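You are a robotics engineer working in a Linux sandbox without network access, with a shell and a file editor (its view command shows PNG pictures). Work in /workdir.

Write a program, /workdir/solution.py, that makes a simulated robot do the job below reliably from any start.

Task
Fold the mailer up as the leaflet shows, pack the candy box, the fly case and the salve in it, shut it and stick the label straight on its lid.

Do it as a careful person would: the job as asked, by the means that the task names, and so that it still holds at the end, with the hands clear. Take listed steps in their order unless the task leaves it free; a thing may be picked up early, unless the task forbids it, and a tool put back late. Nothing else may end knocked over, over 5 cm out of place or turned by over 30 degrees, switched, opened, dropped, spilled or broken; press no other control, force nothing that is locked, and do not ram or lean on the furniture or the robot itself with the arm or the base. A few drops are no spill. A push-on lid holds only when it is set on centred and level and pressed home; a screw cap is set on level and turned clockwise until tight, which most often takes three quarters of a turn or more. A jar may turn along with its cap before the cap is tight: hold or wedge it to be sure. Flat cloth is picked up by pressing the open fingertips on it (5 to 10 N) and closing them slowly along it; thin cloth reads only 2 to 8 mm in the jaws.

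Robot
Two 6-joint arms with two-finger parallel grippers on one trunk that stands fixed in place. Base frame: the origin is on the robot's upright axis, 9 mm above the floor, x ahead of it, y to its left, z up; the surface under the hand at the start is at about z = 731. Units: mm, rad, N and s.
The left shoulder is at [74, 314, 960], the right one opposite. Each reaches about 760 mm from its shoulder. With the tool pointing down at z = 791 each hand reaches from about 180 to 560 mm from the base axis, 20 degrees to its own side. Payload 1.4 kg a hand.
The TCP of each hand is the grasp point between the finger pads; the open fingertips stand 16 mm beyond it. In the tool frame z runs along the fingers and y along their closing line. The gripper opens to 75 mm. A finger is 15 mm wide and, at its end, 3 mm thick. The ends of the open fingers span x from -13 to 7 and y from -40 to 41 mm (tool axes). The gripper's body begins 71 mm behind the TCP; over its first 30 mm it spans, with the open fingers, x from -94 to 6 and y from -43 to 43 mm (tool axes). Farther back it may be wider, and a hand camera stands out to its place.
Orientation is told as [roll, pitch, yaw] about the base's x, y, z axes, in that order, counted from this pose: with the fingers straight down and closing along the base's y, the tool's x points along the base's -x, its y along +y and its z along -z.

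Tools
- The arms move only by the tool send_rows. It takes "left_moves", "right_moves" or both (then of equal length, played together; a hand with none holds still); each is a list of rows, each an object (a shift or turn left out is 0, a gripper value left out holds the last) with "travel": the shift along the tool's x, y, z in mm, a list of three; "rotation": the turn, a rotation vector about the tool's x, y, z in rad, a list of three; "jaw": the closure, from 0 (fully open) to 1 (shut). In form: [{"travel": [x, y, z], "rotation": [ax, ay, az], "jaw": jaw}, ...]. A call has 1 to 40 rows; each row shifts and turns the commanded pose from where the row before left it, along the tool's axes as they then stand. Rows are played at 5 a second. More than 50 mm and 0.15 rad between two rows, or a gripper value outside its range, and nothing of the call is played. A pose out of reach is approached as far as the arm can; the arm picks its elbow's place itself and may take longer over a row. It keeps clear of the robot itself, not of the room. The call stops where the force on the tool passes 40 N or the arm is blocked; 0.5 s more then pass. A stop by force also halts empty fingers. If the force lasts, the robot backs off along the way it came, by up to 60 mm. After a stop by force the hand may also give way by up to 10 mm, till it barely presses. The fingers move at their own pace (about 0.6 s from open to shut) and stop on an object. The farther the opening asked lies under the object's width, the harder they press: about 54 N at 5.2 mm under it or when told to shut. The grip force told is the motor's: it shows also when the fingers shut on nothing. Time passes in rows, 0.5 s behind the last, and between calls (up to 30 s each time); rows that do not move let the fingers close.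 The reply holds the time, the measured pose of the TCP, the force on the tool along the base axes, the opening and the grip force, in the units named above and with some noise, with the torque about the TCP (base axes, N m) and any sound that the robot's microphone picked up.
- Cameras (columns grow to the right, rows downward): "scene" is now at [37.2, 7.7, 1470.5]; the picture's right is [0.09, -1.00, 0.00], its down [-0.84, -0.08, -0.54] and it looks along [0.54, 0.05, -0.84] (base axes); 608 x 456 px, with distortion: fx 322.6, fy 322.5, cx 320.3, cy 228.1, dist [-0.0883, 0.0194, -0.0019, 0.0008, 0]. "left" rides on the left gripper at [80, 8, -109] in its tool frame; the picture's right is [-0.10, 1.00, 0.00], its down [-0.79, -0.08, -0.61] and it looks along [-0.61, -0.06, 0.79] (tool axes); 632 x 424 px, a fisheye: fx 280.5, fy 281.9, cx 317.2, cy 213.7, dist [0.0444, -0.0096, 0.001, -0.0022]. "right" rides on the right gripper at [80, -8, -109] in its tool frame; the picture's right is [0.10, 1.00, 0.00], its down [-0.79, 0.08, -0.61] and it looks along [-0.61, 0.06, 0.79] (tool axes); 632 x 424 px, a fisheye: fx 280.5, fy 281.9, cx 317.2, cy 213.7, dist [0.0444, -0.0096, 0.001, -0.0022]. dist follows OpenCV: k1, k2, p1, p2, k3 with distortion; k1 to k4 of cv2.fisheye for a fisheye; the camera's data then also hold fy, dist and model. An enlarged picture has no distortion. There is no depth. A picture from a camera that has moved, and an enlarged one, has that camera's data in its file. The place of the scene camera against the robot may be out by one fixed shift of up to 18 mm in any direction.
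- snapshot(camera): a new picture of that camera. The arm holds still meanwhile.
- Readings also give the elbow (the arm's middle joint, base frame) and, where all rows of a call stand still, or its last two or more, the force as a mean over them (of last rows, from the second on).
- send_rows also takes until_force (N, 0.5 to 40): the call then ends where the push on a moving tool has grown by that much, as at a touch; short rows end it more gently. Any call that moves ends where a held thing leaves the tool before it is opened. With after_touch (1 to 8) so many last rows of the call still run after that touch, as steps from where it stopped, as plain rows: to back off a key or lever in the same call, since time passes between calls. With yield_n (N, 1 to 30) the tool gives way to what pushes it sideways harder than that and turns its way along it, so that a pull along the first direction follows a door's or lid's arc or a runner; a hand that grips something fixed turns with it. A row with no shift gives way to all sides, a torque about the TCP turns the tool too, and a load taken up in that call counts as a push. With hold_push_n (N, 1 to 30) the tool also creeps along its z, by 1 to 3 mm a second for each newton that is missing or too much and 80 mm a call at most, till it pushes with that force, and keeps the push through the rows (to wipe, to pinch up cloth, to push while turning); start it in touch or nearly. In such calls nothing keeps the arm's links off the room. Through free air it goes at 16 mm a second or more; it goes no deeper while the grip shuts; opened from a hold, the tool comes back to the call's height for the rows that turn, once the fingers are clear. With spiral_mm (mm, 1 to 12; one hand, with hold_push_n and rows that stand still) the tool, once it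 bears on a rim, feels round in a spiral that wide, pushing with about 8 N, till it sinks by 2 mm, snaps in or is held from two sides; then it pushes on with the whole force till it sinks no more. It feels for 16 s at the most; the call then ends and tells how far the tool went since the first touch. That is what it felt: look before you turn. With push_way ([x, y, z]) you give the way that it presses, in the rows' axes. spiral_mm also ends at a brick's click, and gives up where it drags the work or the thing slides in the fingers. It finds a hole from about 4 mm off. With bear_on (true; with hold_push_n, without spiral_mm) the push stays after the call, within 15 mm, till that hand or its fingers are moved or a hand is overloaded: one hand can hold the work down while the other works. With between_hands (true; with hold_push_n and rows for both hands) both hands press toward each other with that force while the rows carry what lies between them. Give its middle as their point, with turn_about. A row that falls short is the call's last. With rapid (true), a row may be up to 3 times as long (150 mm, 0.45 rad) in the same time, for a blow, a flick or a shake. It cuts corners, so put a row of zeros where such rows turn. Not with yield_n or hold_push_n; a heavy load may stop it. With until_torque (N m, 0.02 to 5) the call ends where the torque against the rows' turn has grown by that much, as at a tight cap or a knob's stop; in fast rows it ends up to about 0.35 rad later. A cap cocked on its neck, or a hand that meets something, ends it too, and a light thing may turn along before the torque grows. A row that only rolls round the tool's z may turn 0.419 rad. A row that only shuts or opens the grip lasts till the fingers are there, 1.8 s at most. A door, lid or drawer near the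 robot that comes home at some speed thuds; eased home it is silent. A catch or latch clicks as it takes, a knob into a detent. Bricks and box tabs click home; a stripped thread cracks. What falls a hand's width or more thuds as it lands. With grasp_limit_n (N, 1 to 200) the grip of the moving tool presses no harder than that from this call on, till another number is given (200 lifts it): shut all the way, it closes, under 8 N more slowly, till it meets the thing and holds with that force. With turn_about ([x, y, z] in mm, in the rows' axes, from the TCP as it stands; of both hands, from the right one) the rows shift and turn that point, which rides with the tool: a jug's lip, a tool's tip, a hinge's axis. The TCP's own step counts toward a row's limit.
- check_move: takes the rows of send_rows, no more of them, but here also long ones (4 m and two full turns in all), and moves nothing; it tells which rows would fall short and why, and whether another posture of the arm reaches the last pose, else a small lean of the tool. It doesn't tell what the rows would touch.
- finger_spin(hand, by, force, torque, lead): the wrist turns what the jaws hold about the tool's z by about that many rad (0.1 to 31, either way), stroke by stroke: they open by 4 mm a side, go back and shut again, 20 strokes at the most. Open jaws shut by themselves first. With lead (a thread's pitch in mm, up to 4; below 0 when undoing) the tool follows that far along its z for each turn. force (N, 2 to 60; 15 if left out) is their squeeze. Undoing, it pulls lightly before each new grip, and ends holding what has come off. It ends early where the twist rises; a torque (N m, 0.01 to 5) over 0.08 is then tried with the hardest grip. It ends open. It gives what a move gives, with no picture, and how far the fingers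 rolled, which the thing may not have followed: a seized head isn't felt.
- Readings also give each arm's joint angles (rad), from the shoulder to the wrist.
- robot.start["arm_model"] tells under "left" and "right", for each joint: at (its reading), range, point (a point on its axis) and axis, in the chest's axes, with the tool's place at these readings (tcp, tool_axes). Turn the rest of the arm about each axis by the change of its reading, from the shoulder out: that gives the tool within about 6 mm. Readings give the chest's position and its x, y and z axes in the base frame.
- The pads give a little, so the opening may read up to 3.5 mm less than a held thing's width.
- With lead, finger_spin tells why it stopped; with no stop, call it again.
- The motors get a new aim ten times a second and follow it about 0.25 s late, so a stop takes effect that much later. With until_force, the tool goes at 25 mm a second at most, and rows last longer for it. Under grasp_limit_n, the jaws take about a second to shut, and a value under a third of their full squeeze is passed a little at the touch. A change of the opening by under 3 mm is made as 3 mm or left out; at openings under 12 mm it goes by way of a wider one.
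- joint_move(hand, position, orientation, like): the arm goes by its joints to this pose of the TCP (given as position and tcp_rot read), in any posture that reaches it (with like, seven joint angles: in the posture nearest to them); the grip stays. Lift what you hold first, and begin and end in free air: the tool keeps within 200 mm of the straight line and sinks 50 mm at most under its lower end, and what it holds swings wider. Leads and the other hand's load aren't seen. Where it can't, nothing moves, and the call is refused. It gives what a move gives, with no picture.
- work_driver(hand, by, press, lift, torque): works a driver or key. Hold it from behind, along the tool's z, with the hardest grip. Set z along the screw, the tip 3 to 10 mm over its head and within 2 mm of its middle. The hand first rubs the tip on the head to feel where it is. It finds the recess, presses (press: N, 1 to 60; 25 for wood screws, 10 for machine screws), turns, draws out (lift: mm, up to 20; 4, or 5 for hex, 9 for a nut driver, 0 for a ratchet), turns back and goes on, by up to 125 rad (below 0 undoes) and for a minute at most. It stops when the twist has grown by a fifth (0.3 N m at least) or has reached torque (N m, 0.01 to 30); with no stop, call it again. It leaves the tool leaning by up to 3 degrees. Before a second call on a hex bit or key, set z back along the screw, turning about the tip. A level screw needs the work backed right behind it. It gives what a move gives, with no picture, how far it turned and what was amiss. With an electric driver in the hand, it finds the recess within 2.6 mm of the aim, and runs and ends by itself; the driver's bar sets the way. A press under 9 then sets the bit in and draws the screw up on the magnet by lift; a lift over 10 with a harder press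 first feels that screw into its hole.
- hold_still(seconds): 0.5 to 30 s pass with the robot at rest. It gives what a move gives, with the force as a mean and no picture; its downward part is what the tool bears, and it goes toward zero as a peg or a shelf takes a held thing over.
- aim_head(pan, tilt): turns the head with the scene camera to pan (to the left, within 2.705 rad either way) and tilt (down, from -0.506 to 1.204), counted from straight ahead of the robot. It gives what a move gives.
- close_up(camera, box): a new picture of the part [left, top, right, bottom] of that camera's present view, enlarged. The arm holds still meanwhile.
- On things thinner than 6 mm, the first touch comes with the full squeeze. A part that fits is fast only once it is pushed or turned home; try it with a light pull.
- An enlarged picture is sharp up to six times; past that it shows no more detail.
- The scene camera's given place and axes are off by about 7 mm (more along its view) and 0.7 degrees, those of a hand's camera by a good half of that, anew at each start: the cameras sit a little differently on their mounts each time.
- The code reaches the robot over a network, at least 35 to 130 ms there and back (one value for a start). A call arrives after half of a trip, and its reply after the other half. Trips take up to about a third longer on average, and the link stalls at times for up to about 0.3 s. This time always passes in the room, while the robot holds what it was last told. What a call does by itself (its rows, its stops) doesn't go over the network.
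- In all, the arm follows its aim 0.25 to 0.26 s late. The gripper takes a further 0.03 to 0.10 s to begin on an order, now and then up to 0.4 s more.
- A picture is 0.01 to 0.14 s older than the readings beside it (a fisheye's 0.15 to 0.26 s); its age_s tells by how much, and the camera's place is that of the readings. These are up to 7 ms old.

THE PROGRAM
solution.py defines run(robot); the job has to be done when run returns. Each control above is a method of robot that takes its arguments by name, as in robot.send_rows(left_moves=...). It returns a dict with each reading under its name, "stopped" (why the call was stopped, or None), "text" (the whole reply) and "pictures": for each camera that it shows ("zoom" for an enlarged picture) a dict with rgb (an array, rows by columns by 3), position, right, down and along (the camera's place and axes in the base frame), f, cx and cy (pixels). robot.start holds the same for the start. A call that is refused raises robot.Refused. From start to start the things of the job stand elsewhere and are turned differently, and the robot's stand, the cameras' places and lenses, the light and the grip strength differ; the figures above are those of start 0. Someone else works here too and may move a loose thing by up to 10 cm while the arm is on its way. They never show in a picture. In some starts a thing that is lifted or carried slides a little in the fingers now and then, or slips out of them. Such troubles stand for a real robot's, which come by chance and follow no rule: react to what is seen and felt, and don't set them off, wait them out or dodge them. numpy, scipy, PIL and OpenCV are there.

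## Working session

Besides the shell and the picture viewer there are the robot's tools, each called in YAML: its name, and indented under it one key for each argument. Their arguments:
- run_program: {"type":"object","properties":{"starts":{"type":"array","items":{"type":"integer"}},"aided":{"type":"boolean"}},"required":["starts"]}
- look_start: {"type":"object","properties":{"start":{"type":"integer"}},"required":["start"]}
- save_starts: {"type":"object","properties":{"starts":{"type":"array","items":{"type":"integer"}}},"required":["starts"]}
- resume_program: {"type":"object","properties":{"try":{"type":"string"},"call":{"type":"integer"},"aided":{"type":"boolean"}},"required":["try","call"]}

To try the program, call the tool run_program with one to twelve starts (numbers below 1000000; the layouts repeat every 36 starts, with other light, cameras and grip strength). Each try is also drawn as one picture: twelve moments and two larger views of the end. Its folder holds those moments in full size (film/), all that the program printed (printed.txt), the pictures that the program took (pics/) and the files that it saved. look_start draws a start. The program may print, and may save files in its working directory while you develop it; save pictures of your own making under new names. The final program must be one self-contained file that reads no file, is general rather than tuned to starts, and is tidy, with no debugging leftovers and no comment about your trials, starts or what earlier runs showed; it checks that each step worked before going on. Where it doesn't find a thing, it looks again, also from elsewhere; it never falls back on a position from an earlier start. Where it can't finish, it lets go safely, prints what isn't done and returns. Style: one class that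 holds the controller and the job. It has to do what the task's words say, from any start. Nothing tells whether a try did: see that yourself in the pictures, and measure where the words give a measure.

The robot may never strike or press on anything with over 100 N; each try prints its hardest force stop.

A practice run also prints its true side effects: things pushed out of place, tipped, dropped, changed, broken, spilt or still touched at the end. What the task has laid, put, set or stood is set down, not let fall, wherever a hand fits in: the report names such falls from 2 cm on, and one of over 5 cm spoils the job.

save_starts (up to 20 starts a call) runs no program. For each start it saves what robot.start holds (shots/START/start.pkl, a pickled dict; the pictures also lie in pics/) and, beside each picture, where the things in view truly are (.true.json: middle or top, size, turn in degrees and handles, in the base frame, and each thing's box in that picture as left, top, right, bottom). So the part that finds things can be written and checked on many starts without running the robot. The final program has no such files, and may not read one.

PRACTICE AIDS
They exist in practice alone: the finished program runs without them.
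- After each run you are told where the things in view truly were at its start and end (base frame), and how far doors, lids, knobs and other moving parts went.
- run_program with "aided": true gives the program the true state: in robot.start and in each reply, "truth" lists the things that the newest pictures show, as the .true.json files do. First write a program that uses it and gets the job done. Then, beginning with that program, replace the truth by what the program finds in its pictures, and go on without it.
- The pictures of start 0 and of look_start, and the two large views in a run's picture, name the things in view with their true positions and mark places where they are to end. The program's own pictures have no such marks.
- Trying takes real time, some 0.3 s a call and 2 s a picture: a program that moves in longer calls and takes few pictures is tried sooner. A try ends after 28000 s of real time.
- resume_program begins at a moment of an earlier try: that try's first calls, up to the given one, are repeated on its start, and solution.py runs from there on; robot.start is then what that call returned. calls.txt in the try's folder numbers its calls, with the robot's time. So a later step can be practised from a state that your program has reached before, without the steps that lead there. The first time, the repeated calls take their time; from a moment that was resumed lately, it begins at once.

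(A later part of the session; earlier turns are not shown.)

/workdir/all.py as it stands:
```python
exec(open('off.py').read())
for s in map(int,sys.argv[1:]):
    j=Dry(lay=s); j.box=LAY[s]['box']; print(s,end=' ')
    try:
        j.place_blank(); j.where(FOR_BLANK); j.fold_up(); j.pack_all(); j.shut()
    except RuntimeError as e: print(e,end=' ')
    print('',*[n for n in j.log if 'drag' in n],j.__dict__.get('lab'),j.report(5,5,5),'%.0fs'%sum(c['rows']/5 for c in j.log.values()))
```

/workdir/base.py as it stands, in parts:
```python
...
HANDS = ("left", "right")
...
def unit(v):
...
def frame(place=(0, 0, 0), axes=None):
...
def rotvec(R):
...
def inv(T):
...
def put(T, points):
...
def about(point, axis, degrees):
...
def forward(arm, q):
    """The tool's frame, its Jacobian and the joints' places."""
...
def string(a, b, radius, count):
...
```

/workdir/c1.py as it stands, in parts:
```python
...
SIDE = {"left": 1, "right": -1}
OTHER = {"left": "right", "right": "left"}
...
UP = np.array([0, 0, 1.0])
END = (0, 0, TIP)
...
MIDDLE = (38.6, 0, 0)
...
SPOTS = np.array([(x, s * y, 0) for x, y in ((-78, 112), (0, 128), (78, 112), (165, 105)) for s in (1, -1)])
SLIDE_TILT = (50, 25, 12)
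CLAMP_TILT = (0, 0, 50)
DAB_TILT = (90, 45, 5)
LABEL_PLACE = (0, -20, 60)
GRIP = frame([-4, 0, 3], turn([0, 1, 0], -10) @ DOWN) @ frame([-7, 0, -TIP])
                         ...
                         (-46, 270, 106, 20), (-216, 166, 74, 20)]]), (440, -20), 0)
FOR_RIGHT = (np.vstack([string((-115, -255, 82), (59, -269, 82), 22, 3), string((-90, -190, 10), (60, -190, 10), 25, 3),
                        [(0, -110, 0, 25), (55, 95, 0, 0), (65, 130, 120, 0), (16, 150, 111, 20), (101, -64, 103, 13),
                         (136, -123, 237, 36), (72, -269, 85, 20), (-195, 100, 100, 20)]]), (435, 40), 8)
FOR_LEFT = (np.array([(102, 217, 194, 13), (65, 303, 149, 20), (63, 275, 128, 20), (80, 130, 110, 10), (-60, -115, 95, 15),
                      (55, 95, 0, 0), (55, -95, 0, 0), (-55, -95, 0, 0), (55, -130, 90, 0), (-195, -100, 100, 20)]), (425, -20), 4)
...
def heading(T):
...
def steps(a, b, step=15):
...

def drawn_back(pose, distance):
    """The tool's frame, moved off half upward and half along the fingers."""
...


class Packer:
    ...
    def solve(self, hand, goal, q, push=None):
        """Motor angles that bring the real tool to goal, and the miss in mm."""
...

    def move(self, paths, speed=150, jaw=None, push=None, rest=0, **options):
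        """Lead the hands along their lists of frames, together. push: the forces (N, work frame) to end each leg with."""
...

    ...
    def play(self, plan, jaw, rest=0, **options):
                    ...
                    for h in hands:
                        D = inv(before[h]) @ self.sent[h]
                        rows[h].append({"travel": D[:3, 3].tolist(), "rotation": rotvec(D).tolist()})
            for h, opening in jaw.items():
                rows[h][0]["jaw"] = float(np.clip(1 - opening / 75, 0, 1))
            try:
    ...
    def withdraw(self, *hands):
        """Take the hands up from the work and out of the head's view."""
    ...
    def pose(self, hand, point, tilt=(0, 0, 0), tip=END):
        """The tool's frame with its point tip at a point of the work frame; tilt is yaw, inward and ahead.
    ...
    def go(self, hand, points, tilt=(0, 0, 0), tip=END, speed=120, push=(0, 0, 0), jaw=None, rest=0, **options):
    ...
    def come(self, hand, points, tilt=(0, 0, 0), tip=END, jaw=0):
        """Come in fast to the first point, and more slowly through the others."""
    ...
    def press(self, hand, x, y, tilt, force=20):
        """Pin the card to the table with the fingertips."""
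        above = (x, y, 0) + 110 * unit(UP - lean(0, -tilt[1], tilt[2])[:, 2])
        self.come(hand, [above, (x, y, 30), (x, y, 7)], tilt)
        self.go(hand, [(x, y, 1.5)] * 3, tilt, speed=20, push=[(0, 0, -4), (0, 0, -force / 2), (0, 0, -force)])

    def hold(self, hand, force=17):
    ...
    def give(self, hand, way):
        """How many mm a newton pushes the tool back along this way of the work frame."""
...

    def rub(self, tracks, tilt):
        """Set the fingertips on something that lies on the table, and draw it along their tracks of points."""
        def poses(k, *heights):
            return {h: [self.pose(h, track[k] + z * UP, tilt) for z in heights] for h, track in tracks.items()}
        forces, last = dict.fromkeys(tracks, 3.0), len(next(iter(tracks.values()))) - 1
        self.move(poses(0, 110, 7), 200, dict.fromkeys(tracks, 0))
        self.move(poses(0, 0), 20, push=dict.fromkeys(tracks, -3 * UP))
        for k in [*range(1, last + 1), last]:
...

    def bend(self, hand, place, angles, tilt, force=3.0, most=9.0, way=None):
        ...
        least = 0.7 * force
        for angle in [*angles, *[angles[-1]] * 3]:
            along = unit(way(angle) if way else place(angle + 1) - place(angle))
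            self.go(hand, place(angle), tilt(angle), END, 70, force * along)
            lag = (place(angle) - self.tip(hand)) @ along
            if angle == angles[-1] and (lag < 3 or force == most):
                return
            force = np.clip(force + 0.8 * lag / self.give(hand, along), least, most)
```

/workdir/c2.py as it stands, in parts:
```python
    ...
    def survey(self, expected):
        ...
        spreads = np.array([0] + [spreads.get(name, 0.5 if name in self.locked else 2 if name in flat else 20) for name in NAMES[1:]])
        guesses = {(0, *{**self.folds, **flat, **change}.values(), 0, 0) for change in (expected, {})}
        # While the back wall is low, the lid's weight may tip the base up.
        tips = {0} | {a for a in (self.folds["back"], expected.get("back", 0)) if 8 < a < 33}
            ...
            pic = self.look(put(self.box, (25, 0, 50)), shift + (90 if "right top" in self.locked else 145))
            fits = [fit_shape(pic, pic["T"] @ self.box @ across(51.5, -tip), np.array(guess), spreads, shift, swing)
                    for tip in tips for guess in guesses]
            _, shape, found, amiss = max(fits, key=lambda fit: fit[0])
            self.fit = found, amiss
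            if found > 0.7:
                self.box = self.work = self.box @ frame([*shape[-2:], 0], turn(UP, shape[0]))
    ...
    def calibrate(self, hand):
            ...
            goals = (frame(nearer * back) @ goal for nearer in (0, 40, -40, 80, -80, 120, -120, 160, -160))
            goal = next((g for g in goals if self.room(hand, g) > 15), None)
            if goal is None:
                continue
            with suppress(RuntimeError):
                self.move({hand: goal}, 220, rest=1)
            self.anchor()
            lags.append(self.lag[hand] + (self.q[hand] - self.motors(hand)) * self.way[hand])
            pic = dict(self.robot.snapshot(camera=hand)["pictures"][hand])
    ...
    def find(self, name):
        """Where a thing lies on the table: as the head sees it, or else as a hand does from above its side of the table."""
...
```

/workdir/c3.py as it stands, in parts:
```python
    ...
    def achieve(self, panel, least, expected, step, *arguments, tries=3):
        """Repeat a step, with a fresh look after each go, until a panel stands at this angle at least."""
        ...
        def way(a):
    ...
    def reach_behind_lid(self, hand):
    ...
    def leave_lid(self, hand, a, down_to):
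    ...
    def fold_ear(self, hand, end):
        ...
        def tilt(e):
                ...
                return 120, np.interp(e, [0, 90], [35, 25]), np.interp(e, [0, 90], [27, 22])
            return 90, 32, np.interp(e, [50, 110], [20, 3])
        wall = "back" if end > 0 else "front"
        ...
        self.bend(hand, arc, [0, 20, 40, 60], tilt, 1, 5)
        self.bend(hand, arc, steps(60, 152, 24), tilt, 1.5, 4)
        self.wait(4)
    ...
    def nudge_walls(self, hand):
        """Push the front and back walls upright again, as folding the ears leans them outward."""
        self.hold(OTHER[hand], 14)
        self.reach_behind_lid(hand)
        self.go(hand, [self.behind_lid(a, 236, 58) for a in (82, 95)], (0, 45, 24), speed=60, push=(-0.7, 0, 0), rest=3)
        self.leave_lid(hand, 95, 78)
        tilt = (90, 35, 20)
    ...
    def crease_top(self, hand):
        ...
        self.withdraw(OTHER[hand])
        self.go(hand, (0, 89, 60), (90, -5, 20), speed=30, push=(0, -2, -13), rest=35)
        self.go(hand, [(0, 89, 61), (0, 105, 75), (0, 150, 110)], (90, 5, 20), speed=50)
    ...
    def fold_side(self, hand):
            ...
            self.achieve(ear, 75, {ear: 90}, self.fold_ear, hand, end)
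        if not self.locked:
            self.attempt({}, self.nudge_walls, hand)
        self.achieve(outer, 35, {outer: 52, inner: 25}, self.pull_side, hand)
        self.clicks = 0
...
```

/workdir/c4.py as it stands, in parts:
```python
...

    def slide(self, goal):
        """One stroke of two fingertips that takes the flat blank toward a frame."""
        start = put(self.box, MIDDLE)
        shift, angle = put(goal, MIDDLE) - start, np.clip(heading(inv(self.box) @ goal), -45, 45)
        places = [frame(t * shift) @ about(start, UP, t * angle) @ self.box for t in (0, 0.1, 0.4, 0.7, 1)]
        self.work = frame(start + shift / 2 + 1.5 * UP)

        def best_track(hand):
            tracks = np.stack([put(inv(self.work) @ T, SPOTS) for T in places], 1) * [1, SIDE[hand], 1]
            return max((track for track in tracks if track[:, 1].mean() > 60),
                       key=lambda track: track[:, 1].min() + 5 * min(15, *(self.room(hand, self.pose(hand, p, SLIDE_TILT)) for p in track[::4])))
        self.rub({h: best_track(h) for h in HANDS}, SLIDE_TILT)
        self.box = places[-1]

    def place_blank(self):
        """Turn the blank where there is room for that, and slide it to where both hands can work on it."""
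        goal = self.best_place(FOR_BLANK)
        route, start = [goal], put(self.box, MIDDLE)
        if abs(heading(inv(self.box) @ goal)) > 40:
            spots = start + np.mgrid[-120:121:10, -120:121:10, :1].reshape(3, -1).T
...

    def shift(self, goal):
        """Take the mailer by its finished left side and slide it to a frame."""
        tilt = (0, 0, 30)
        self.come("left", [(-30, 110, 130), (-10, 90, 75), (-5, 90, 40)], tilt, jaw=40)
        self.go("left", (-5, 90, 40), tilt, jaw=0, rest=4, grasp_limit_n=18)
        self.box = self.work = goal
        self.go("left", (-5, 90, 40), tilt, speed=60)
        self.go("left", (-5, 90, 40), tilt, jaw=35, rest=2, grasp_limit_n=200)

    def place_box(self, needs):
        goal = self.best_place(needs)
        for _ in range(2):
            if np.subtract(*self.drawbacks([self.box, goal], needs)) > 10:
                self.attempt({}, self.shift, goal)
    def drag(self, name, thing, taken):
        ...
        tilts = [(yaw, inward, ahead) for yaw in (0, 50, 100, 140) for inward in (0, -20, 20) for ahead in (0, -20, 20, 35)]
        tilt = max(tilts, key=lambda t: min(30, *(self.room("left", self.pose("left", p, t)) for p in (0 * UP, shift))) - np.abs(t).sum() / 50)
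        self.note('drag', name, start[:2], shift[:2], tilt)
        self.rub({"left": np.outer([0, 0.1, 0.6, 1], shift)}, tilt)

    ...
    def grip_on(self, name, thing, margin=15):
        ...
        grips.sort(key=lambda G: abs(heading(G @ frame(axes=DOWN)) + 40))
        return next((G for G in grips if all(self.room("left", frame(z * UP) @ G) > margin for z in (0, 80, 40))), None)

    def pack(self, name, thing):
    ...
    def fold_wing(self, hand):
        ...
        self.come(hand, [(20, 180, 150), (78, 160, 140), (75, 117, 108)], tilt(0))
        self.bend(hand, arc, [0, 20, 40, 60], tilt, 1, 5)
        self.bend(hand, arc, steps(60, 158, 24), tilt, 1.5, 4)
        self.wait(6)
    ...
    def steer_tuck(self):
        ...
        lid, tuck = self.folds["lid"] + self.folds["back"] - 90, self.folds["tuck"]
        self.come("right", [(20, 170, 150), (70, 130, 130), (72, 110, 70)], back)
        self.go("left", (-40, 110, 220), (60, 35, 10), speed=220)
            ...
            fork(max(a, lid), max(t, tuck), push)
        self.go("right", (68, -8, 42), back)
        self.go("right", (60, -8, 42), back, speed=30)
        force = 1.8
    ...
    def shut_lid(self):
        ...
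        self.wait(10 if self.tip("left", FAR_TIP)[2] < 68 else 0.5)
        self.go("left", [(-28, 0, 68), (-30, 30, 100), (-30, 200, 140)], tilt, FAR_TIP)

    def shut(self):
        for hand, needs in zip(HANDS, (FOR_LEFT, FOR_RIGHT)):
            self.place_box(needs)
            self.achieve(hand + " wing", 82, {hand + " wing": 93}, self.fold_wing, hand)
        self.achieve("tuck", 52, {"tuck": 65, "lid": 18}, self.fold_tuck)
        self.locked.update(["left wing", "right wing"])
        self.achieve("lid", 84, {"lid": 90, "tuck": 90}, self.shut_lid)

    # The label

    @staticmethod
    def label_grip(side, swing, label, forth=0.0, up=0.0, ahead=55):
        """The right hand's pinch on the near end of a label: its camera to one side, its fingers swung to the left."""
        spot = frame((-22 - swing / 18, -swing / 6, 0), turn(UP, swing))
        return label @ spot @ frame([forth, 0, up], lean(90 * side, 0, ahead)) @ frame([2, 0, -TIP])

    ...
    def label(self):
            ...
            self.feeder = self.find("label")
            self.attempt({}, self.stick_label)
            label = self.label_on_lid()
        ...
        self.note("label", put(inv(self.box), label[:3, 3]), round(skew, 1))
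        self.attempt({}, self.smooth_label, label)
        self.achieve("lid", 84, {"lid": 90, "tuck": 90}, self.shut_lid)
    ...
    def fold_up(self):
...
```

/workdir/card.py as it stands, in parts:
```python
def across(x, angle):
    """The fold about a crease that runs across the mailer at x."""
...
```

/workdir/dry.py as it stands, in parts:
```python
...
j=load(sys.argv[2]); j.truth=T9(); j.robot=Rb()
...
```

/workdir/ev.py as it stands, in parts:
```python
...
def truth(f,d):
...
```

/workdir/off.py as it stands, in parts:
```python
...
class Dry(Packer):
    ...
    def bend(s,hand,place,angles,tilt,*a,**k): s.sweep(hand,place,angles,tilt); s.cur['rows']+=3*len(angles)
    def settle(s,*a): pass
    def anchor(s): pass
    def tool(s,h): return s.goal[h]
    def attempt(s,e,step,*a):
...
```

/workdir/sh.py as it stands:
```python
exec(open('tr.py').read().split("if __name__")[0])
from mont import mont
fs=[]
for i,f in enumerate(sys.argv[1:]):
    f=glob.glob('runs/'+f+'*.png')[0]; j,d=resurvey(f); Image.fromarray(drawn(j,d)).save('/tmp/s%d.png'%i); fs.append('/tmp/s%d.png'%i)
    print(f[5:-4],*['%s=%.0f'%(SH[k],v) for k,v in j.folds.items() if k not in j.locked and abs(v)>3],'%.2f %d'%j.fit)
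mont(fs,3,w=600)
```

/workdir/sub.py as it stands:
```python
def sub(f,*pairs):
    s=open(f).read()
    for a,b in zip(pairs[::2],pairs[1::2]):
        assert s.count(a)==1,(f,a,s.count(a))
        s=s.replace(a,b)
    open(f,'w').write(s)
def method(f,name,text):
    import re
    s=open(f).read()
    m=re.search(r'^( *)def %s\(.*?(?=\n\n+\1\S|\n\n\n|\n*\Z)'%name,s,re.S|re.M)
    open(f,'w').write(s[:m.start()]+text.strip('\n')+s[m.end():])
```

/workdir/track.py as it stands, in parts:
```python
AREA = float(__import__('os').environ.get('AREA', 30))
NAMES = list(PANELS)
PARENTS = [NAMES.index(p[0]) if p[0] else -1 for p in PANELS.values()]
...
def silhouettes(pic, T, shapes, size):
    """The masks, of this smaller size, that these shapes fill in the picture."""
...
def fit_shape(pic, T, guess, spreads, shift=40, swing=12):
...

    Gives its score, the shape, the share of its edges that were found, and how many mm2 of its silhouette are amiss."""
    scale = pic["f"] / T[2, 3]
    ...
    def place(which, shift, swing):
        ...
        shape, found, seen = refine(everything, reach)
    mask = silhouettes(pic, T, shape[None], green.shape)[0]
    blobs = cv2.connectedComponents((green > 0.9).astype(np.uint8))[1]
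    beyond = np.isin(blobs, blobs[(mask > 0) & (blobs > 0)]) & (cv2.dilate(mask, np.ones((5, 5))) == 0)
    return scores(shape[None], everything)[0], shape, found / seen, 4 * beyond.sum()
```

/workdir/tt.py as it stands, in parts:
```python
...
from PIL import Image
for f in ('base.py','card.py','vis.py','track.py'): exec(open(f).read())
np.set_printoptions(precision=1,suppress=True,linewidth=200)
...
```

View /workdir/a.png

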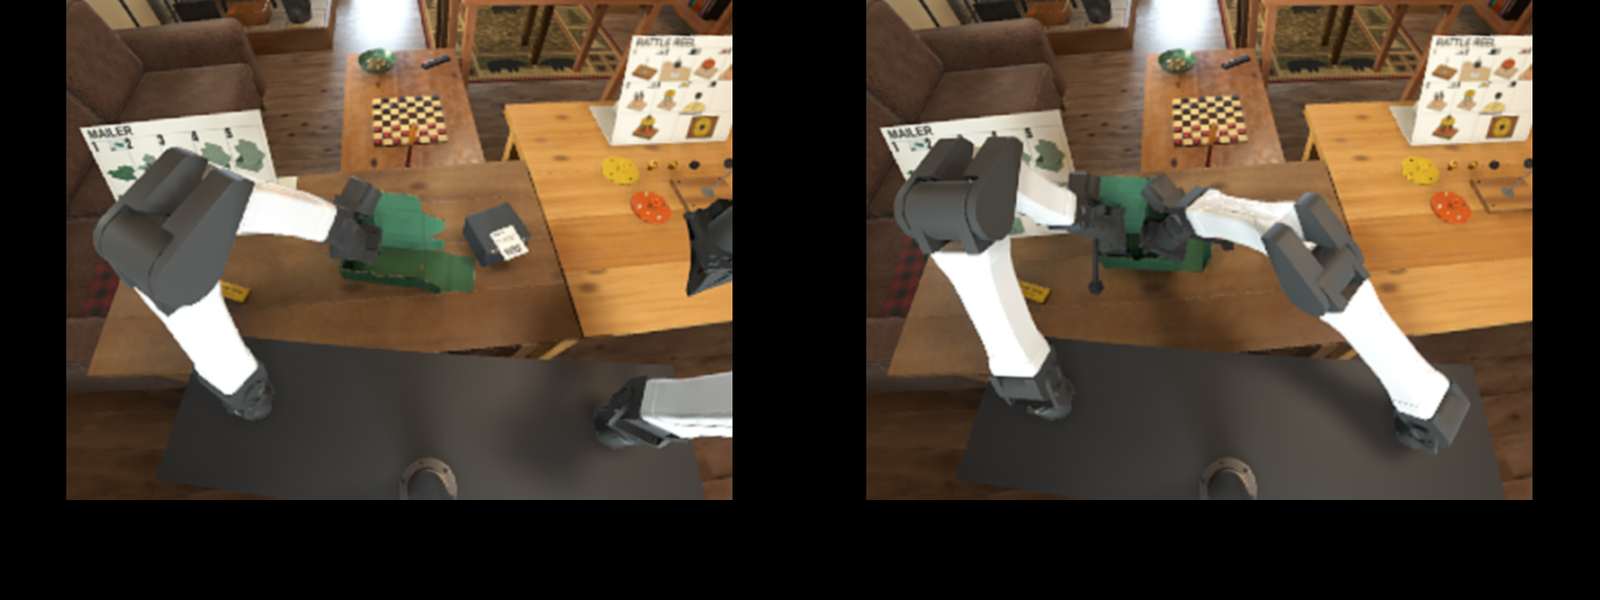

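```bash
cd /workdir && for s in 14 22; do echo $s; grep -E '(roll_side:[678]|crease_top:(8|9|11|13|14)) R' runs/084_start$s/trace.txt | head -15 | tail -11 | cut -d' ' -f2- | cut -c1-110; done; awk '$1>=470 && $1<=490' runs/084_start26/trace.txt | cut -d' ' -f2- | cut -c1-110; echo 22; awk '$1>=553 && $1<=566' runs/084_start22/trace.txt | cut -d' ' -f2- | cut -c1-110; echo 14; grep -E 'seat_tab:[0-9]* R' runs/084_start14/trace.txt | head -12| cut -d' ' -f2- | cut -c1-110
```

```text
14
roll_side:6 R 3,72,53 e 3,-0,3 F 0,2,3 w54.1 | Rt=16 Ri=87
roll_side:6 R 4,69,44 e 4,-4,7 F -3,2,1 w48.3 | Ri=99
roll_side:6 R 4,73,37 e 4,-4,7 F -2,2,1 w40.3 | Ri=114
roll_side:6 R 4,77,32 e 4,-4,8 F -4,3,2 w30.4 | Rfe=93 Ri=128
roll_side:7 R 6,89,31 e 6,-1,13 F -1,-1,0 w8.3 | Rfe=90 Rbe=90 Rt=56 Ri=123
roll_side:8 R -4,150,105 e -4,-0,-5 F 0,-1,-2 w74.6 | Rt=26 Ri=70
crease_top:8 R -0,131,55 e -0,1,4 F -3,4,5 w0.0 | Ro=50 Rt=29
crease_top:9 R -1,86,67 e -1,-3,4 F -4,5,6 w0.0 | Ro=90 Rt=38
crease_top:11 R -1,81,69 e -1,-8,9 F -2,1,12 w0.0 | Rt=48
crease_top:13 R 1,81,63 e 1,-8,3 F -2,3,12 w0.0 | Rt=92 Ri=68
crease_top:14 R -2,149,107 e -2,-1,-3 F 3,-3,-1 w0.0 | Ro=52 Rt=54 Ri=64
22
roll_side:6 R 6,74,55 e 6,2,6 F 1,0,4 w54.1 | Rt=16 Ri=85
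roll_side:6 R 6,71,45 e 6,-3,8 F -3,2,2 w48.1 | Ro=88 Rt=18 Ri=99
roll_side:6 R 6,77,37 e 6,-1,7 F -5,4,3 w39.8 | Rbe=92 Ro=86 Rt=16 Ri=119
roll_side:6 R 6,78,34 e 6,-3,10 F -2,3,2 w29.9 | Ro=89 Ri=128
roll_side:7 R 7,88,32 e 7,-1,14 F 1,-1,3 w8.2 | Rfe=90 Rbe=90 Ro=90 Rt=56 Ri=123
roll_side:8 R -3,151,108 e -3,1,-2 F 3,-3,-0 w74.5 | B=89 Rt=26 Ri=70
crease_top:8 R -2,131,53 e -2,2,2 F -6,4,6 w0.0 | Ro=49 Rt=33
crease_top:9 R -2,88,66 e -2,-1,3 F -4,6,5 w0.0 | Rfe=90 Ro=90 Rt=37
crease_top:11 R -1,83,67 e -1,-6,7 F -3,2,12 w0.0 | Rt=46
crease_top:13 R 0,83,64 e 0,-6,4 F -3,4,13 w0.0 | Rt=62
crease_top:14 R -2,151,107 e -2,1,-3 F 3,-3,-0 w0.0 | Ro=52 Rt=35 y=82
seat_tab:4 R -13,102,113 e -3,-3,-7 F -5,7,-1 w74.7 | 
seat_tab:4 R -5,106,27 e -5,4,-17 F -3,5,1 w74.7 | Ro=46
seat_tab:5 R -6,63,45 e -6,7,-8 F -6,10,-1 w75.1 | Ro=90
seat_tab:7 R -1,79,45 e -1,9,-8 F 6,-9,0 w58.1 | Ro=75 Rt=-3 Ri=110 y=238
seat_tab:7 R -4,76,41 e -4,7,4 F -9,11,2 w58.1 | Ro=77 Rt=-1
seat_tab:7 R -1,79,40 e -1,5,15 F 2,-3,6 w58.1 | Rfe=90 Ro=71 Rt=8
seat_tab:7 R 2,81,39 e 2,0,17 F -5,8,6 w58.1 | 
seat_tab:8 R -0,85,39 e -0,-5,7 F 2,-6,2 w58.1 | Rfe=88 Rbe=88
seat_tab:10 R -0,85,41 e -0,-5,1 F 1,-3,-0 w58.1 | 
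seat_tab:11 R -0,85,40 e -0,-5,0 F -3,5,-0 w58.1 | 
seat_tab:12 R -3,82,40 e -3,-8,26 F -5,3,13 w58.1 | 
seat_tab:13 R -1,84,37 e -1,-6,23 F -6,6,9 w58.1 | 
seat_tab:14 R 0,84,43 e 0,-6,3 F -2,1,-0 w58.1 | 
seat_tab:15 R 1,84,42 e 1,-6,2 F 1,-2,-0 w59.2 | Rt=17 Ri=102
seat_tab:18 R -0,80,34 e -0,-10,-4 F 2,-3,4 w59.6 | Ro=69 Rt=21 Ri=98
seat_tab:18 R -11,97,2 e -11,7,-29 F -3,3,3 w50.3 | Ro=61 Rt=25 Ri=70
seat_tab:19 R -7,90,6 e -7,-0,5 F 1,-3,7 w50.3 | 
seat_tab:20 R -8,96,5 e -8,6,-2 F -2,3,2 w50.0 | 
seat_tab:10 R -7,90,20 e -7,-0,-20 F 6,-9,-7 w49.6 | Ro=69 Rt=12 x=433 y=233 z=736 tilt=2
seat_tab:11 R -7,90,20 e -7,0,-20 F -1,2,-6 w49.2 | 
22
seat_tab:4 R -6,104,122 e 4,-1,2 F -5,6,-2 w75.0 | 
seat_tab:4 R 1,101,43 e 1,-1,-1 F 0,0,1 w75.0 | 
seat_tab:5 R -0,59,52 e -0,3,-1 F -4,5,2 w75.0 | Ro=90
seat_tab:7 R 1,74,50 e 1,5,-3 F 5,-3,-1 w46.1 | Ro=86 Rt=38 Ri=80
seat_tab:7 R 2,73,40 e 2,4,3 F -4,4,0 w46.1 | Ro=85 Rt=40 Ri=88
seat_tab:7 R 3,76,29 e 3,2,4 F -2,2,3 w36.2 | Ro=88 Rt=46 Ri=99
seat_tab:7 R 4,82,25 e 4,1,3 F 2,-3,1 w21.9 | Rt=50 Ri=113
seat_tab:8 R 1,88,28 e 1,-2,-4 F 3,-3,-2 w15.3 | Ro=90 Rt=52 Ri=120
seat_tab:10 R 1,88,35 e 1,-2,-5 F -0,-0,-3 w12.6 | 
seat_tab:11 R 1,88,36 e 1,-2,-4 F 0,-0,0 w10.2 | Rt=54 Ri=122
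seat_tab:12 R 2,87,18 e 2,-3,4 F 0,-0,4 w9.7 | Rt=59 Ri=120
seat_tab:13 R 2,88,16 e 2,-2,2 F -1,-1,2 w15.7 | Rt=56
seat_tab:14 R -0,87,35 e -0,-3,-5 F 1,-1,-3 w15.8 | Rt=50 Ri=117
14
seat_tab:3 R -29,48,108 e 0,-0,1 F -5,3,0 w0.0 | 
seat_tab:3 R -8,34,6 e 0,1,-1 F 1,-1,2 w0.0 | 
seat_tab:3 R -6,34,8 e 2,1,7 F -1,2,14 w0.0 | 
seat_tab:4 R -8,103,120 e 2,-2,-0 F -5,6,0 w74.9 | 
seat_tab:4 R -2,99,43 e -2,-3,-1 F -0,-0,2 w74.9 | 
seat_tab:5 R -2,58,52 e -2,2,-1 F -4,6,0 w74.9 | Ro=90
seat_tab:7 R 0,76,48 e 0,6,-5 F 4,-3,-1 w46.1 | Ro=83 Ri=68 x=433
seat_tab:7 R 2,72,39 e 2,3,2 F -3,4,1 w46.1 | Ro=85 Rt=55 Ri=74
seat_tab:7 R 3,76,30 e 3,2,5 F -3,4,-1 w36.2 | Ro=88 Rt=63 Ri=83
seat_tab:7 R 3,83,23 e 3,2,1 F 5,-5,-1 w19.5 | Ro=90 Rt=70 Ri=97
seat_tab:8 R -0,88,28 e -0,-2,-4 F 3,-3,-2 w14.7 | Ri=105
seat_tab:10 R -1,88,36 e -1,-2,-4 F 1,-2,-2 w14.1 | Ri=103
```

```bash
cd /workdir && cat > /tmp/p.py <<'E'
from sub import *
sub('track.py',"AREA = float(__import__('os').environ.get('AREA', 30))\n","","/ AREA","/ 30",
'''    mask = silhouettes(pic, T, shape[None], green.shape)[0]
    blobs = cv2.connectedComponents((green > 0.9).astype(np.uint8))[1]
    beyond = np.isin(blobs, blobs[(mask > 0) & (blobs > 0)]) & (cv2.dilate(mask, np.ones((5, 5))) == 0)
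''','',', 4 * beyond.sum()','',
'''Gives its score, the shape, the share of its edges that were found, and how many mm2 of its silhouette are amiss."""''',
'''Gives the score of its edges and its silhouette, the shape, and the share of its edges that were found."""''')
sub('c2.py','''        guesses = {(0, *{**self.folds, **flat, **change}.values(), 0, 0) for change in (expected, {})}
''','''        # The step may also have changed nothing, but that takes more evidence.
        guesses = {(0, *{**self.folds, **flat, **change}.values(), 0, 0): doubt for change, doubt in (({}, 8), (expected, 0))}
''','''            fits = [fit_shape(pic, pic["T"] @ self.box @ across(51.5, -tip), np.array(guess), spreads, shift, swing)
                    for tip in tips for guess in guesses]
            _, shape, found, amiss = max(fits, key=lambda fit: fit[0])
            self.fit = found, amiss
''','''            fits = [(doubt, *fit_shape(pic, pic["T"] @ self.box @ across(51.5, -tip), np.array(guess), spreads, shift, swing))
                    for tip in tips for guess, doubt in guesses.items()]
            shape, found = max(fits, key=lambda fit: fit[1] - fit[0])[2:]
''',
'''if self.room(hand, g) > 15), None)
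            if goal is None:
                continue
            with suppress(RuntimeError):
                self.move({hand: goal}, 220, rest=1)
            self.anchor()
''','''if self.room(hand, g) > 15 and self.reaches(hand, [g])), None)
            if goal is None:
                continue
            with suppress(RuntimeError):
                self.move({hand: goal}, 220, rest=1)
            if self.adrift:
                self.withdraw()
                self.anchor()
                continue
''')
sub('c1.py','''SLIDE_TILT = (50, 25, 12)''','''SLIDE_TILTS = [(50, 25, 12), (10, 22, 8), (10, 10, 0), (-30, 10, 0)]''',
'''FOR_RIGHT = (np.vstack([string((-115, -255, 82), (59, -269, 82), 22, 3), string((-90, -190, 10), (60, -190, 10), 25, 3),
                        [(0, -110, 0, 25), (55, 95, 0, 0), (65, 130, 120, 0), (16, 150, 111, 20), (101, -64, 103, 13),
                         (136, -123, 237, 36), (72, -269, 85, 20), (-195, 100, 100, 20)]]), (435, 40), 8)
''','''FOR_RIGHT = (np.vstack([string((-90, -190, 10), (60, -190, 10), 25, 3),
                        [(0, -110, 0, 25), (55, 95, 0, 0), (65, 130, 120, 0), (16, 150, 111, 20), (101, -64, 103, 13),
                         (136, -123, 237, 36), (-195, 100, 100, 20)]]), (435, 40), 8)
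FOR_EARS = (np.vstack([string((-115, -255, 82), (59, -269, 82), 15, 3), FOR_RIGHT[0][:6]]), (420, 0), 8)
''',
'''                        D = inv(before[h]) @ self.sent[h]
                        rows[h].append({"travel": D[:3, 3].tolist(), "rotation": rotvec(D).tolist()})
''','''                        rows[h].append(row(before[h], self.sent[h]))
''',
'''def drawn_back(''','''def row(start, end):
    step = inv(start) @ end
    return {"travel": step[:3, 3].tolist(), "rotation": rotvec(step).tolist()}


def drawn_back(''',
'''    def move(self, paths''','''    def reaches(self, hand, path):
        """Whether the robot would take the hand through these frames without falling short."""
        q, aims = self.q[hand], [self.sent[hand]]
        for goal in path:
            q = self.solve(hand, goal, q)[0]
            aims.append(forward(self.arm[hand], q)[0])
        return self.robot.check_move(**{hand + "_moves": list(map(row, aims, aims[1:]))})["every row is in reach"]

    def move(self, paths''',
'''[above, (x, y, 30), (x, y, 7)], tilt)
        self.go(hand, [(x, y, 1.5)] * 3, tilt, speed=20, push=[(0, 0, -4), (0, 0, -force / 2), (0, 0, -force)])''',
'''[above, (x, y, 30), (x, y, 15)], tilt)
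        self.go(hand, [(x, y, z) for z in (5, 1.5, 1.5, 1.5)], tilt, speed=25, push=np.outer([0, 4, force / 2, force], -UP))''',
'''    def rub(self, tracks, tilt):''','''    def rub(self, tracks, tilts):''','''track[k] + z * UP, tilt)''','''track[k] + z * UP, tilts[h])''',
'''self.move(poses(0, 110, 7), 200''','''self.move(poses(0, 110, 14), 200''','''self.move(poses(0, 0), 20,''','''self.move(poses(0, 0), 25,''',
'''        for angle in [*angles, *[angles[-1]] * 3]:
            along = unit(way(angle) if way else place(angle + 1) - place(angle))
            self.go(hand, place(angle), tilt(angle), END, 70, force * along)
            lag = (place(angle) - self.tip(hand)) @ along
            if angle == angles[-1] and (lag < 3 or force == most):
                return
            force = np.clip(force + 0.8 * lag / self.give(hand, along), least, most)
''','''        for angle in angles:
            along = unit(way(angle) if way else place(angle + 1) - place(angle))
            for _ in range(4):
                self.go(hand, place(angle), tilt(angle), END, 70, force * along)
                lag, before = (place(angle) - self.tip(hand)) @ along, force
                force = np.clip(force + 0.8 * lag / self.give(hand, along), least, most)
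                if lag < (3 if angle == angles[-1] else 5) or before == most:
                    break
''')
sub('c3.py','''        if not self.locked:
            self.attempt({}, self.nudge_walls, hand)
''','''        if self.locked:
            self.place_box(FOR_RIGHT)
        else:
            self.attempt({}, self.nudge_walls, hand)
''','''        self.hold(OTHER[hand], 14)
        self.reach_behind_lid(hand)''','''        self.press(OTHER[hand], -16, 33, (0, 17, 24), 14)
        self.reach_behind_lid(hand)''','for a in (82, 95)]','for a in (82, 93)]','self.leave_lid(hand, 95, 78)','self.leave_lid(hand, 93, 78)',
'push=(0, -2, -13), rest=35','push=(0, -2.5, -15), rest=35',
'self.bend(hand, arc, steps(60, 152, 24), tilt, 1.5, 4)','self.bend(hand, arc, steps(60, 152, 24), tilt, 1.5, 5)')
method('c4.py','slide','''
    def slide(self, goal):
        """One stroke of two fingertips that takes the flat blank toward a frame."""
        start = put(self.box, MIDDLE)
        shift, angle = put(goal, MIDDLE) - start, np.clip(heading(inv(self.box) @ goal), -45, 45)
        places = [frame(t * shift) @ about(start, UP, t * angle) @ self.box for t in (0, 0.1, 0.4, 0.7, 1)]
        self.work = frame(start + shift / 2 + 1.5 * UP)
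        tracks, tilts = {}, {}

        def merit(hand, track, tilt):
            room = min(15, *(self.room(hand, self.pose(hand, p, tilt)) for p in track[::2]))
            return track[:, 1].min() + 5 * room - 15 * SLIDE_TILTS.index(tilt)
        for h in HANDS:
            ways = np.stack([put(inv(self.work) @ T, SPOTS) for T in places], 1) * [1, SIDE[h], 1]
            choices = [(track, tilt) for track in ways if track[:, 1].mean() > 60 for tilt in SLIDE_TILTS]
            tracks[h], tilts[h] = max(choices, key=lambda choice: merit(h, *choice))
        self.rub(tracks, tilts)
        self.box = places[-1]
''')
method('c4.py','shift','''
    def shift(self, goal):
        """Take the mailer by its finished left side and slide it to a frame."""
        grip, tilt = (-22, 90, 42), (0, 0, 38)
        self.come("left", [(-45, 120, 130), (-30, 90, 75), grip], tilt, jaw=36)
        self.go("left", grip, tilt, jaw=0, rest=4, grasp_limit_n=18)
        self.box = self.work = goal
        self.go("left", grip, tilt, speed=60)
        self.go("left", grip, tilt, jaw=30, rest=2, grasp_limit_n=200)
''')
sub('c4.py','needs)) > 10:','needs)) > 7:',
'''        tilt = max(tilts, key=lambda t: min(30, *(self.room("left", self.pose("left", p, t)) for p in (0 * UP, shift))) - np.abs(t).sum() / 50)
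''','''        paths = {tilt: [self.pose("left", p, tilt) for p in (110 * UP, -10 * UP, shift)] for tilt in tilts}
        tilts.sort(key=lambda tilt: np.abs(tilt).sum() / 50 - min(30, *(self.room("left", pose) for pose in paths[tilt][1:])))
        tilt = next((tilt for tilt in tilts if self.reaches("left", paths[tilt])), tilts[0])
''','''shift)}, tilt)''','''shift)}, {"left": tilt})''',
'''        return next((G for G in grips if all(self.room("left", frame(z * UP) @ G) > margin for z in (0, 80, 40))), None)
''','''        for grip in grips:
            path = [frame(z * UP) @ grip for z in (80, 40, 0)]
            if all(self.room("left", pose) > margin for pose in path) and self.reaches("left", path):
                return grip
        return None
''',
'''        self.bend(hand, arc, [0, 20, 40, 60], tilt, 1, 5)
        self.bend(hand, arc, steps(60, 158, 24), tilt, 1.5, 4)''','''        self.bend(hand, arc, [0, 20, 40, 60], tilt, 1, 6)
        self.bend(hand, arc, [75, 90, 105, 125, 145, 160], tilt, 3, 8)''',
'''(70, 130, 130), (72, 110, 70)], back)''','''(70, 130, 130), (72, 108, 92)], back)''',
'''        self.go("right", (68, -8, 42), back)
''','''        if self.tool("left")[2, 3] > self.goal["left"][2, 3] + 30:
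            raise RuntimeError("the lid does not come down")
        self.go("right", [(70, 40, 84), (68, -8, 42)], back)
''',
'''[(-28, 0, 68), (-30, 30, 100), (-30, 200, 140)]''','''[(-28, 0, 68), (-70, 20, 110), (-70, 200, 140)]''')
method('c4.py','shut','''
    def shut(self):
        for _ in range(4):
            if self.folds["lid"] < 25:
                for hand, needs in zip(HANDS, (FOR_LEFT, FOR_RIGHT)):
                    if self.folds[hand + " wing"] < 82:
                        self.place_box(needs)
                        self.achieve(hand + " wing", 82, {hand + " wing": 95}, self.fold_wing, hand)
                self.place_box(FOR_RIGHT)
                self.achieve("tuck", 50, {"tuck": 60, "lid": 14}, self.fold_tuck)
            self.attempt(SHUT, self.shut_lid)
            if self.folds["lid"] > 84:
                return
        raise RuntimeError("the lid does not shut")
''')
sub('c4.py','''self.attempt({}, self.stick_label)''','''self.attempt(SHUT, self.stick_label)''','self.attempt({}, self.smooth_label','self.attempt(SHUT, self.smooth_label','{"lid": 90, "tuck": 90}','SHUT')
sub('c1.py','LABEL_PLACE =','SHUT = {"lid": 90, "tuck": 90}\nLABEL_PLACE =')
sub('off.py',"    def settle(s,*a): pass\n","    def settle(s,*a): pass\n    def reaches(s,*a): return True\n")
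sub('ev.py','j.fit','(1,0)'); sub('sh.py',",'%.2f %d'%j.fit",'')
E
PYTHONPATH=. python3 /tmp/p.py; for s in 7 14 22 33; do grep 'fork:' runs/084_start$s/trace.txt | head -8 | awk '{printf "%s ",$6}'; echo; done;  export OMP_NUM_THREADS=1; (python3 all.py 1 3 7 20 22 > o1.txt & python3 all.py 26 28 33 8 10 > o2.txt; wait); cat o1.txt o2.txt | sed 's/pack.:o-[0-9]* //g'
```

```text
-1,-1,1 2,-1,2 11,1,4 13,3,5 13,2,5 6,3,2 1,4,-0 3,4,1 
-1,1,-1 3,1,-3 6,3,2 10,5,3 8,5,1 0,6,-2 -3,6,-3 -2,7,-3 
-0,2,0 4,3,-2 10,3,5 23,6,11 24,5,11 17,-1,10 11,-2,10 18,-5,16 
-4,-2,-1 4,1,-3 11,2,4 20,5,10 23,3,11 17,-0,11 16,-3,14 20,-3,18 
1 (412,-24,6|28)(436,40,8|1)(436,40,8|1)f [405. 400.] [-40   0](412,-24,4|5)(436,40,8|1)(436,40,8|1) dragf None crease_wall-:o-22 nudge_wallsl:o-4 fold_earr-:o2 fold_tuck:o-1 979s
3 (420,24,6|22)(428,48,8|2)(428,48,8|2)(428,48,8|6)(428,48,8|2)(428,48,8|2) None crease_wall-:o-2 nudge_wallsl:o-6 raise_innerr:o3 fold_earr1:o-17 fold_wingl:o2 fold_tuck:o-10 948s
7 (444,144,6|19)(428,32,8|3)(428,32,8|3)(428,32,8|4)(428,32,8|3)(428,32,8|3) None lift_back:m17,o-10 bend_back:m12 fold_tuck:o-6 957s
20 c [382. 320.] [-60 160](420,48,6|34)(428,80,8|6)(428,80,8|6)s [212. 439.] [80 60](428,-8,10|6)(428,80,8|6)(428,80,8|6) dragc drags None slide:o-7 crease_wall-:o4 fold_earl1:o4 nudge_wallsl:o-9 raise_innerr:o4 fold_earr-:o-24 fold_tuck:o-10 1049s
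22 (428,16,6|18)(428,16,6|8)(428,16,6|8)c [479. 310.] [-60   0]f [453. 425.] [-40   0](428,16,6|2)(428,16,6|8)(428,16,6|8) dragc dragf None crease_wall-:o-4 crease_wall1:o-11 nudge_wallsl:o-1 fold_earr-:o-24 fold_tuck:o-8 1022s
26 (380,112,-6|30)(420,160,14|18)(420,160,14|18)s [197. 473.] [100 -80](412,80,4|5)(420,160,14|18)(420,160,14|18) drags None crease_wall1:o1 lift_back:o5 raise_innerr:o2 fold_earr1:o-11 fold_earr-:o-25 drags:o4 fold_wingr:o-1 fold_tuck:o-11 990s
28 c [338. 345.] [-20  20](420,80,6|20)(420,96,8|8)(420,96,8|8)(428,16,4|0)(420,96,8|8)(420,96,8|8) dragc None slide:m7,o-17 crease_wall-:o-16 crease_wall1:o3 raise_innerr:o3 fold_earr1:o1 fold_earr-:o-18 fold_tuck:o-14 1039s
33 (444,8,6|34)(420,72,2|8)(420,72,2|8)c [213. 401.] [80 20]f [383. 340.] [-20 -20](412,-16,4|4)(420,72,2|8)(420,72,2|8) dragc dragf None raise_innerl:o-14 crease_wall1:o1 lift_back:o-24 fold_earl1:o4 nudge_wallsl:o-15 fold_earr1:o2 fold_tuck:m6,o-30 993s
8 (420,48,6|22)(428,80,8|7)(428,80,8|7)c [226. 449.] [60 80](428,-16,4|0)(428,80,8|7)(428,80,8|7) dragc None nudge_wallsl:o-3 raise_innerr:o2 fold_earr1:o-5 fold_earr-:o-11 fold_tuck:o-7 983s
10 (404,-24,0|28)(436,40,8|1)(436,40,8|1)c [415. 274.] [-40   0]f [414. 445.] [-40   0](412,-24,4|5)(436,40,8|1)(436,40,8|1) dragc dragf None crease_wall-:m9 nudge_wallsl:o-3 raise_innerr:o3 fold_earr1:o-17 fold_tuck:o-3 992s
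```

```bash
cd /workdir && cat > t.py <<'E'
exec(open('off.py').read())
j=Dry(430,60,0); j.place_box=lambda *a:0; j.fold_up(); j.shut()
print(' '*14,*['%4d'%x for x in range(-200,161,40)])
for n,c in j.log.items():
    B=np.vstack(c['balls']); dz=np.maximum(B[:,2]-80,0); B=B[dz<B[:,3]]; dz=np.maximum(B[:,2]-80,0); y=B[:,1]-np.sqrt(B[:,3]**2-dz**2)
    if y.min()<-150: print('%14s'%n,*['%4.0f'%-y[np.abs(B[:,0]-x)<=20].min(initial=0) for x in range(-200,161,40)])
E
python3 t.py
```

```text
               -200 -160 -120  -80  -40    0   40   80  120  160
  raise_innerl   -0   -0   -0  166  161   91   86   -0   -0   -0
  crease_wall-   -0   -0  177  173   83   -0   -0   -0   -0   -0
  crease_wall1   -0   -0   -0   -0   -0   71  177   79   -0   -0
    bend_front   -0  212   95   85   89   72    7    4   -0   -0
     lift_back   -0   -0   -0   -0   10   -0   -0  168  167  149
  raise_innerr   -0  229   -0   -0  250  232  231   -0   -0   -0
    fold_earr1   -0   -0   -0  126  191  202  288  170   -0   -0
    fold_earr-   -0  178  288  288  266  235   -0   -0   -0   -0
    pull_sider   -0   -0   -0   -0   -0  191  191   -0   -0   -0
    roll_sider   -0   -0  102   -0   98  189   -0   -0   -0   -0
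   crease_topr   -0   -0   -0   -0   -0  153   -0   -0   -0   -0
     fold_tuck   -0   -0  161  160  160   -0   -0   -0   -0   -0
      shut_lid   -0   -0   -0   -0   14   -0  170  209   -0   -0
```

```bash
cd /workdir && cat > /tmp/p.py <<'E'
from sub import *
sub('c3.py','return 90, 32, np.interp(e, [50, 110], [20, 3])','return np.interp(e, [50, 120], [128, 90]), np.interp(e, [50, 120], [27, 32]), np.interp(e, [50, 110], [20, 3])',
'-16, 33, (0, 17, 24), 14','-14, 33, (0, 17, 22), 14')
sub('c1.py','[string((-115, -255, 82), (59, -269, 82), 15, 3), FOR_RIGHT[0][:6]]','[string((-40, -225, 10), (40, -215, 10), 20, 2), [(40, -268, 82, 20), (-160, -215, 90, 20)], FOR_RIGHT[0][:6]]',
'string((-90, -190, 10), (60, -190, 10), 25, 3)','string((-110, -150, 10), (70, -190, 10), 25, 3)')
sub('c4.py','self.place_box(FOR_RIGHT)\n        self.fold_side','self.place_box(FOR_EARS)\n        self.fold_side')
E
PYTHONPATH=. python3 /tmp/p.py; python3 t.py | grep ear; export OMP_NUM_THREADS=1; (python3 all.py 1 3 20 22 > o1.txt & python3 all.py 26 28 33 10 > o2.txt; wait); cat o1.txt o2.txt | sed 's/pack.:o-[0-9]* //g'
cat > e.py <<'E'
def exp(j):
    play=j.play
    def p(*a,**k):
        play(*a,**k)
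        if 'right' not in a[0]: return
        t={t['name']:t for t in j.state.get('truth',[])}; l=t.get('label'); T=j.tool('right')
        f=sys._getframe(2)
        print(j.robot.n,f.f_code.co_name[:5],f.f_lineno-f.f_code.co_firstlineno,'x-head %.1f slope %.1f'%((heading(T)+180)%180-90,np.degrees(np.arcsin(T[2,0]))),l and (l['centre'],l['yaw']+90,l['tilt']))
    j.play=p
    j.feeder=j.find('label'); print(heading(j.feeder),heading(j.box),j.truth['label'])
    j.attempt(SHUT,j.stick_label); print(j.truth['mailer']['yaw']+90,j.truth['label']['yaw']+90)
E
python3 mk.py e.py 084_start1 730
```

```text
    fold_earr1   -0   -0   -0  126  191  202  288  170   -0   -0
    fold_earr-  126  192  192  182  237  248   -0   -0   -0   -0
1 (412,-24,6|28)(428,32,8|0)(428,32,8|3)f [405. 400.] [-40   0](428,32,8|9)(428,32,8|3)(428,32,8|3) dragf None crease_wall-:o-22 nudge_wallsl:o-4 fold_wingl:o4 fold_tuck:o-5 958s
3 (420,24,6|22)(404,112,8|10)(428,48,8|2)(428,48,8|6)(428,48,8|2)(428,48,8|2) None crease_wall-:o-2 fold_earl-:o1 nudge_wallsl:o-6 fold_wingl:o2 fold_tuck:o-10 961s
20 c [382. 320.] [-60 160](420,48,6|34)(428,104,8|10)(428,104,8|10)s [212. 439.] [80 60](428,-8,10|6)(428,64,8|4)(428,64,8|4) dragc drags None slide:o-7 crease_wall-:o4 fold_earl1:o4 fold_earl-:o-2 nudge_wallsl:o-9 fold_tuck:o-10 1051s
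22 (428,16,6|18)(428,16,6|5)(428,16,6|8)c [479. 310.] [-60   0]f [453. 425.] [-40   0](428,16,6|2)(428,16,6|8)(428,16,6|8) dragc dragf None crease_wall-:o-4 crease_wall1:o-11 nudge_wallsl:o-1 fold_tuck:o-8 1024s
26 (380,112,-6|30)(380,216,2|26)(428,136,14|16)s [197. 473.] [100 -80](412,80,4|5)(428,136,14|16)(428,136,14|16) drags None crease_wall1:o1 lift_back:o5 fold_earl-:m11,o-6 drags:o4 fold_tuck:o-13 1003s
28 c [338. 345.] [-20  20](420,80,6|20)(404,136,8|12)(428,72,8|5)(428,72,8|6)(428,72,8|5)(428,72,8|5) dragc None slide:m7,o-17 crease_wall-:o-16 crease_wall1:o3 fold_earl-:o-5 fold_tuck:o-10 1028s
33 (444,8,6|34)(412,72,2|7)(412,72,2|10)c [213. 401.] [80 20]f [383. 340.] [-20 -20](412,-16,4|4)(420,104,8|9)(420,104,8|9) dragc dragf None raise_innerl:o-14 crease_wall1:o1 lift_back:o-24 fold_earl1:o4 nudge_wallsl:o-15 fold_tuck:o-14 995s
10 (404,-24,0|28)(412,88,8|5)(412,88,8|8)c [415. 274.] [-40   0]f [414. 445.] [-40   0](412,88,8|7)(412,88,8|8)(412,88,8|8) dragc dragf None crease_wall-:m9 nudge_wallsl:o-3 fold_wingl:o1 fold_tuck:o-20 971s
resume runs/084_start1/730_shut_lid.state
```

resume_program:
  try: "084_start1"
  call: 730
  aided: true

```text
start 1: the program ran to its end; ended at 1308 s after 27 calls; force stops 0; side effects: none; picture: runs/085_start1/film.png
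truly, at the start (base frame, mm): mailer middle [334.0, -14.0, 750.0], turned -82.0 degrees; candy box middle [303.0, 291.0, 757.0], turned 119.0 degrees; mailer inside top [338.0, -13.0, 752.0], turned -82.0 degrees; fly case middle [405.0, 400.0, 757.0], turned 48.0 degrees; salve middle [405.0, 266.0, 757.0], turned -130.0 degrees; label middle [383.0, -327.0, 824.0], turned -67.0 degrees; mailer front wall middle [255.0, -25.0, 750.0], turned to 0.0 degrees (shut 90.0, open 0.0); mailer left inner wall middle [307.0, 170.0, 750.0], turned to -0.0 degrees (shut 90.0, open 0.0); mailer right front ear middle [272.0, -137.0, 750.0], turned to -0.0 degrees (shut 90.0, open 0.0); mailer left wall top middle [312.0, 139.0, 750.0], turned to -0.0 degrees (shut 90.0, open 0.0); mailer right outer wall middle [352.0, -135.0, 750.0], turned to -0.0 degrees (shut 90.0, open 0.0); mailer left outer wall middle [317.0, 107.0, 750.0], turned to -0.0 degrees (shut 90.0, open 0.0); mailer right wall top middle [356.0, -167.0, 750.0], turned to -0.0 degrees (shut 90.0, open 0.0); mailer left front ear middle [240.0, 86.0, 750.0], turned to -0.0 degrees (shut 90.0, open 0.0); mailer left back ear middle [396.0, 109.0, 750.0], turned to 0.0 degrees (shut 90.0, open 0.0); mailer back wall middle [414.0, -2.0, 750.0], turned to -0.0 degrees (shut 90.0, open 0.0)
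truly, at the end (base frame, mm): mailer middle [424.0, 55.0, 750.0], turned -103.0 degrees; candy box middle [429.0, 23.0, 760.0], turned 74.0 degrees; mailer inside top [428.0, 54.0, 752.0], turned -103.0 degrees; fly case middle [425.0, 51.0, 777.0], turned -102.0 degrees; salve middle [442.0, 93.0, 760.0], turned 173.0 degrees; label middle [421.0, 36.0, 809.0], turned -95.0 degrees; label feeder middle [425.0, -310.0, 786.0], turned -67.0 degrees; mailer leaflet middle [575.0, 409.0, 882.0], turned -84.0 degrees; mailer left front ear middle [416.0, 149.0, 778.0], turned to 89.4 degrees (shut 90.0, open 0.0); mailer left wall top middle [445.0, 143.0, 808.0], turned to 93.2 degrees (shut 90.0, open 0.0); mailer left outer wall middle [446.0, 146.0, 780.0], turned to 89.5 degrees (shut 90.0, open 0.0); mailer left lid wing middle [444.0, 135.0, 785.0], turned to 88.9 degrees (shut 90.0, open 0.0); mailer left inner wall middle [444.0, 139.0, 780.0], turned to 86.0 degrees (shut 90.0, open 0.0); mailer left back ear middle [473.0, 136.0, 778.0], turned to 89.5 degrees (shut 90.0, open 0.0); mailer front wall middle [373.0, 67.0, 779.0], turned to 89.3 degrees (shut 90.0, open 0.0); mailer tuck flap middle [376.0, 66.0, 778.0], turned to 88.1 degrees (shut 90.0, open 0.0)
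truly, parts that move: mailer front wall turns from 90 (shut) to 0 (open) degrees: 0 at the start, 0 to 147.1 on the way, 89.3 at the end; mailer left inner wall turns from 90 (shut) to 0 (open) degrees: -0 at the start, -0 to 129.5 on the way, 86 at the end; mailer right front ear turns from 90 (shut) to 0 (open) degrees: -0 at the start, -28.4 to 163 on the way, 89.4 at the end; mailer left wall top turns from 90 (shut) to 0 (open) degrees: -0 at the start, -0 to 93.5 on the way, 93.2 at the end; mailer right outer wall turns from 90 (shut) to 0 (open) degrees: -0 at the start, -0 to 90.5 on the way, 89.5 at the end; mailer left outer wall turns from 90 (shut) to 0 (open) degrees: -0 at the start, -0 to 90.5 on the way, 89.5 at the end; mailer right wall top turns from 90 (shut) to 0 (open) degrees: -0 at the start, -0 to 91.7 on the way, 87.3 at the end; mailer left front ear turns from 90 (shut) to 0 (open) degrees: -0 at the start, -28.4 to 160.1 on the way, 89.4 at the end
```

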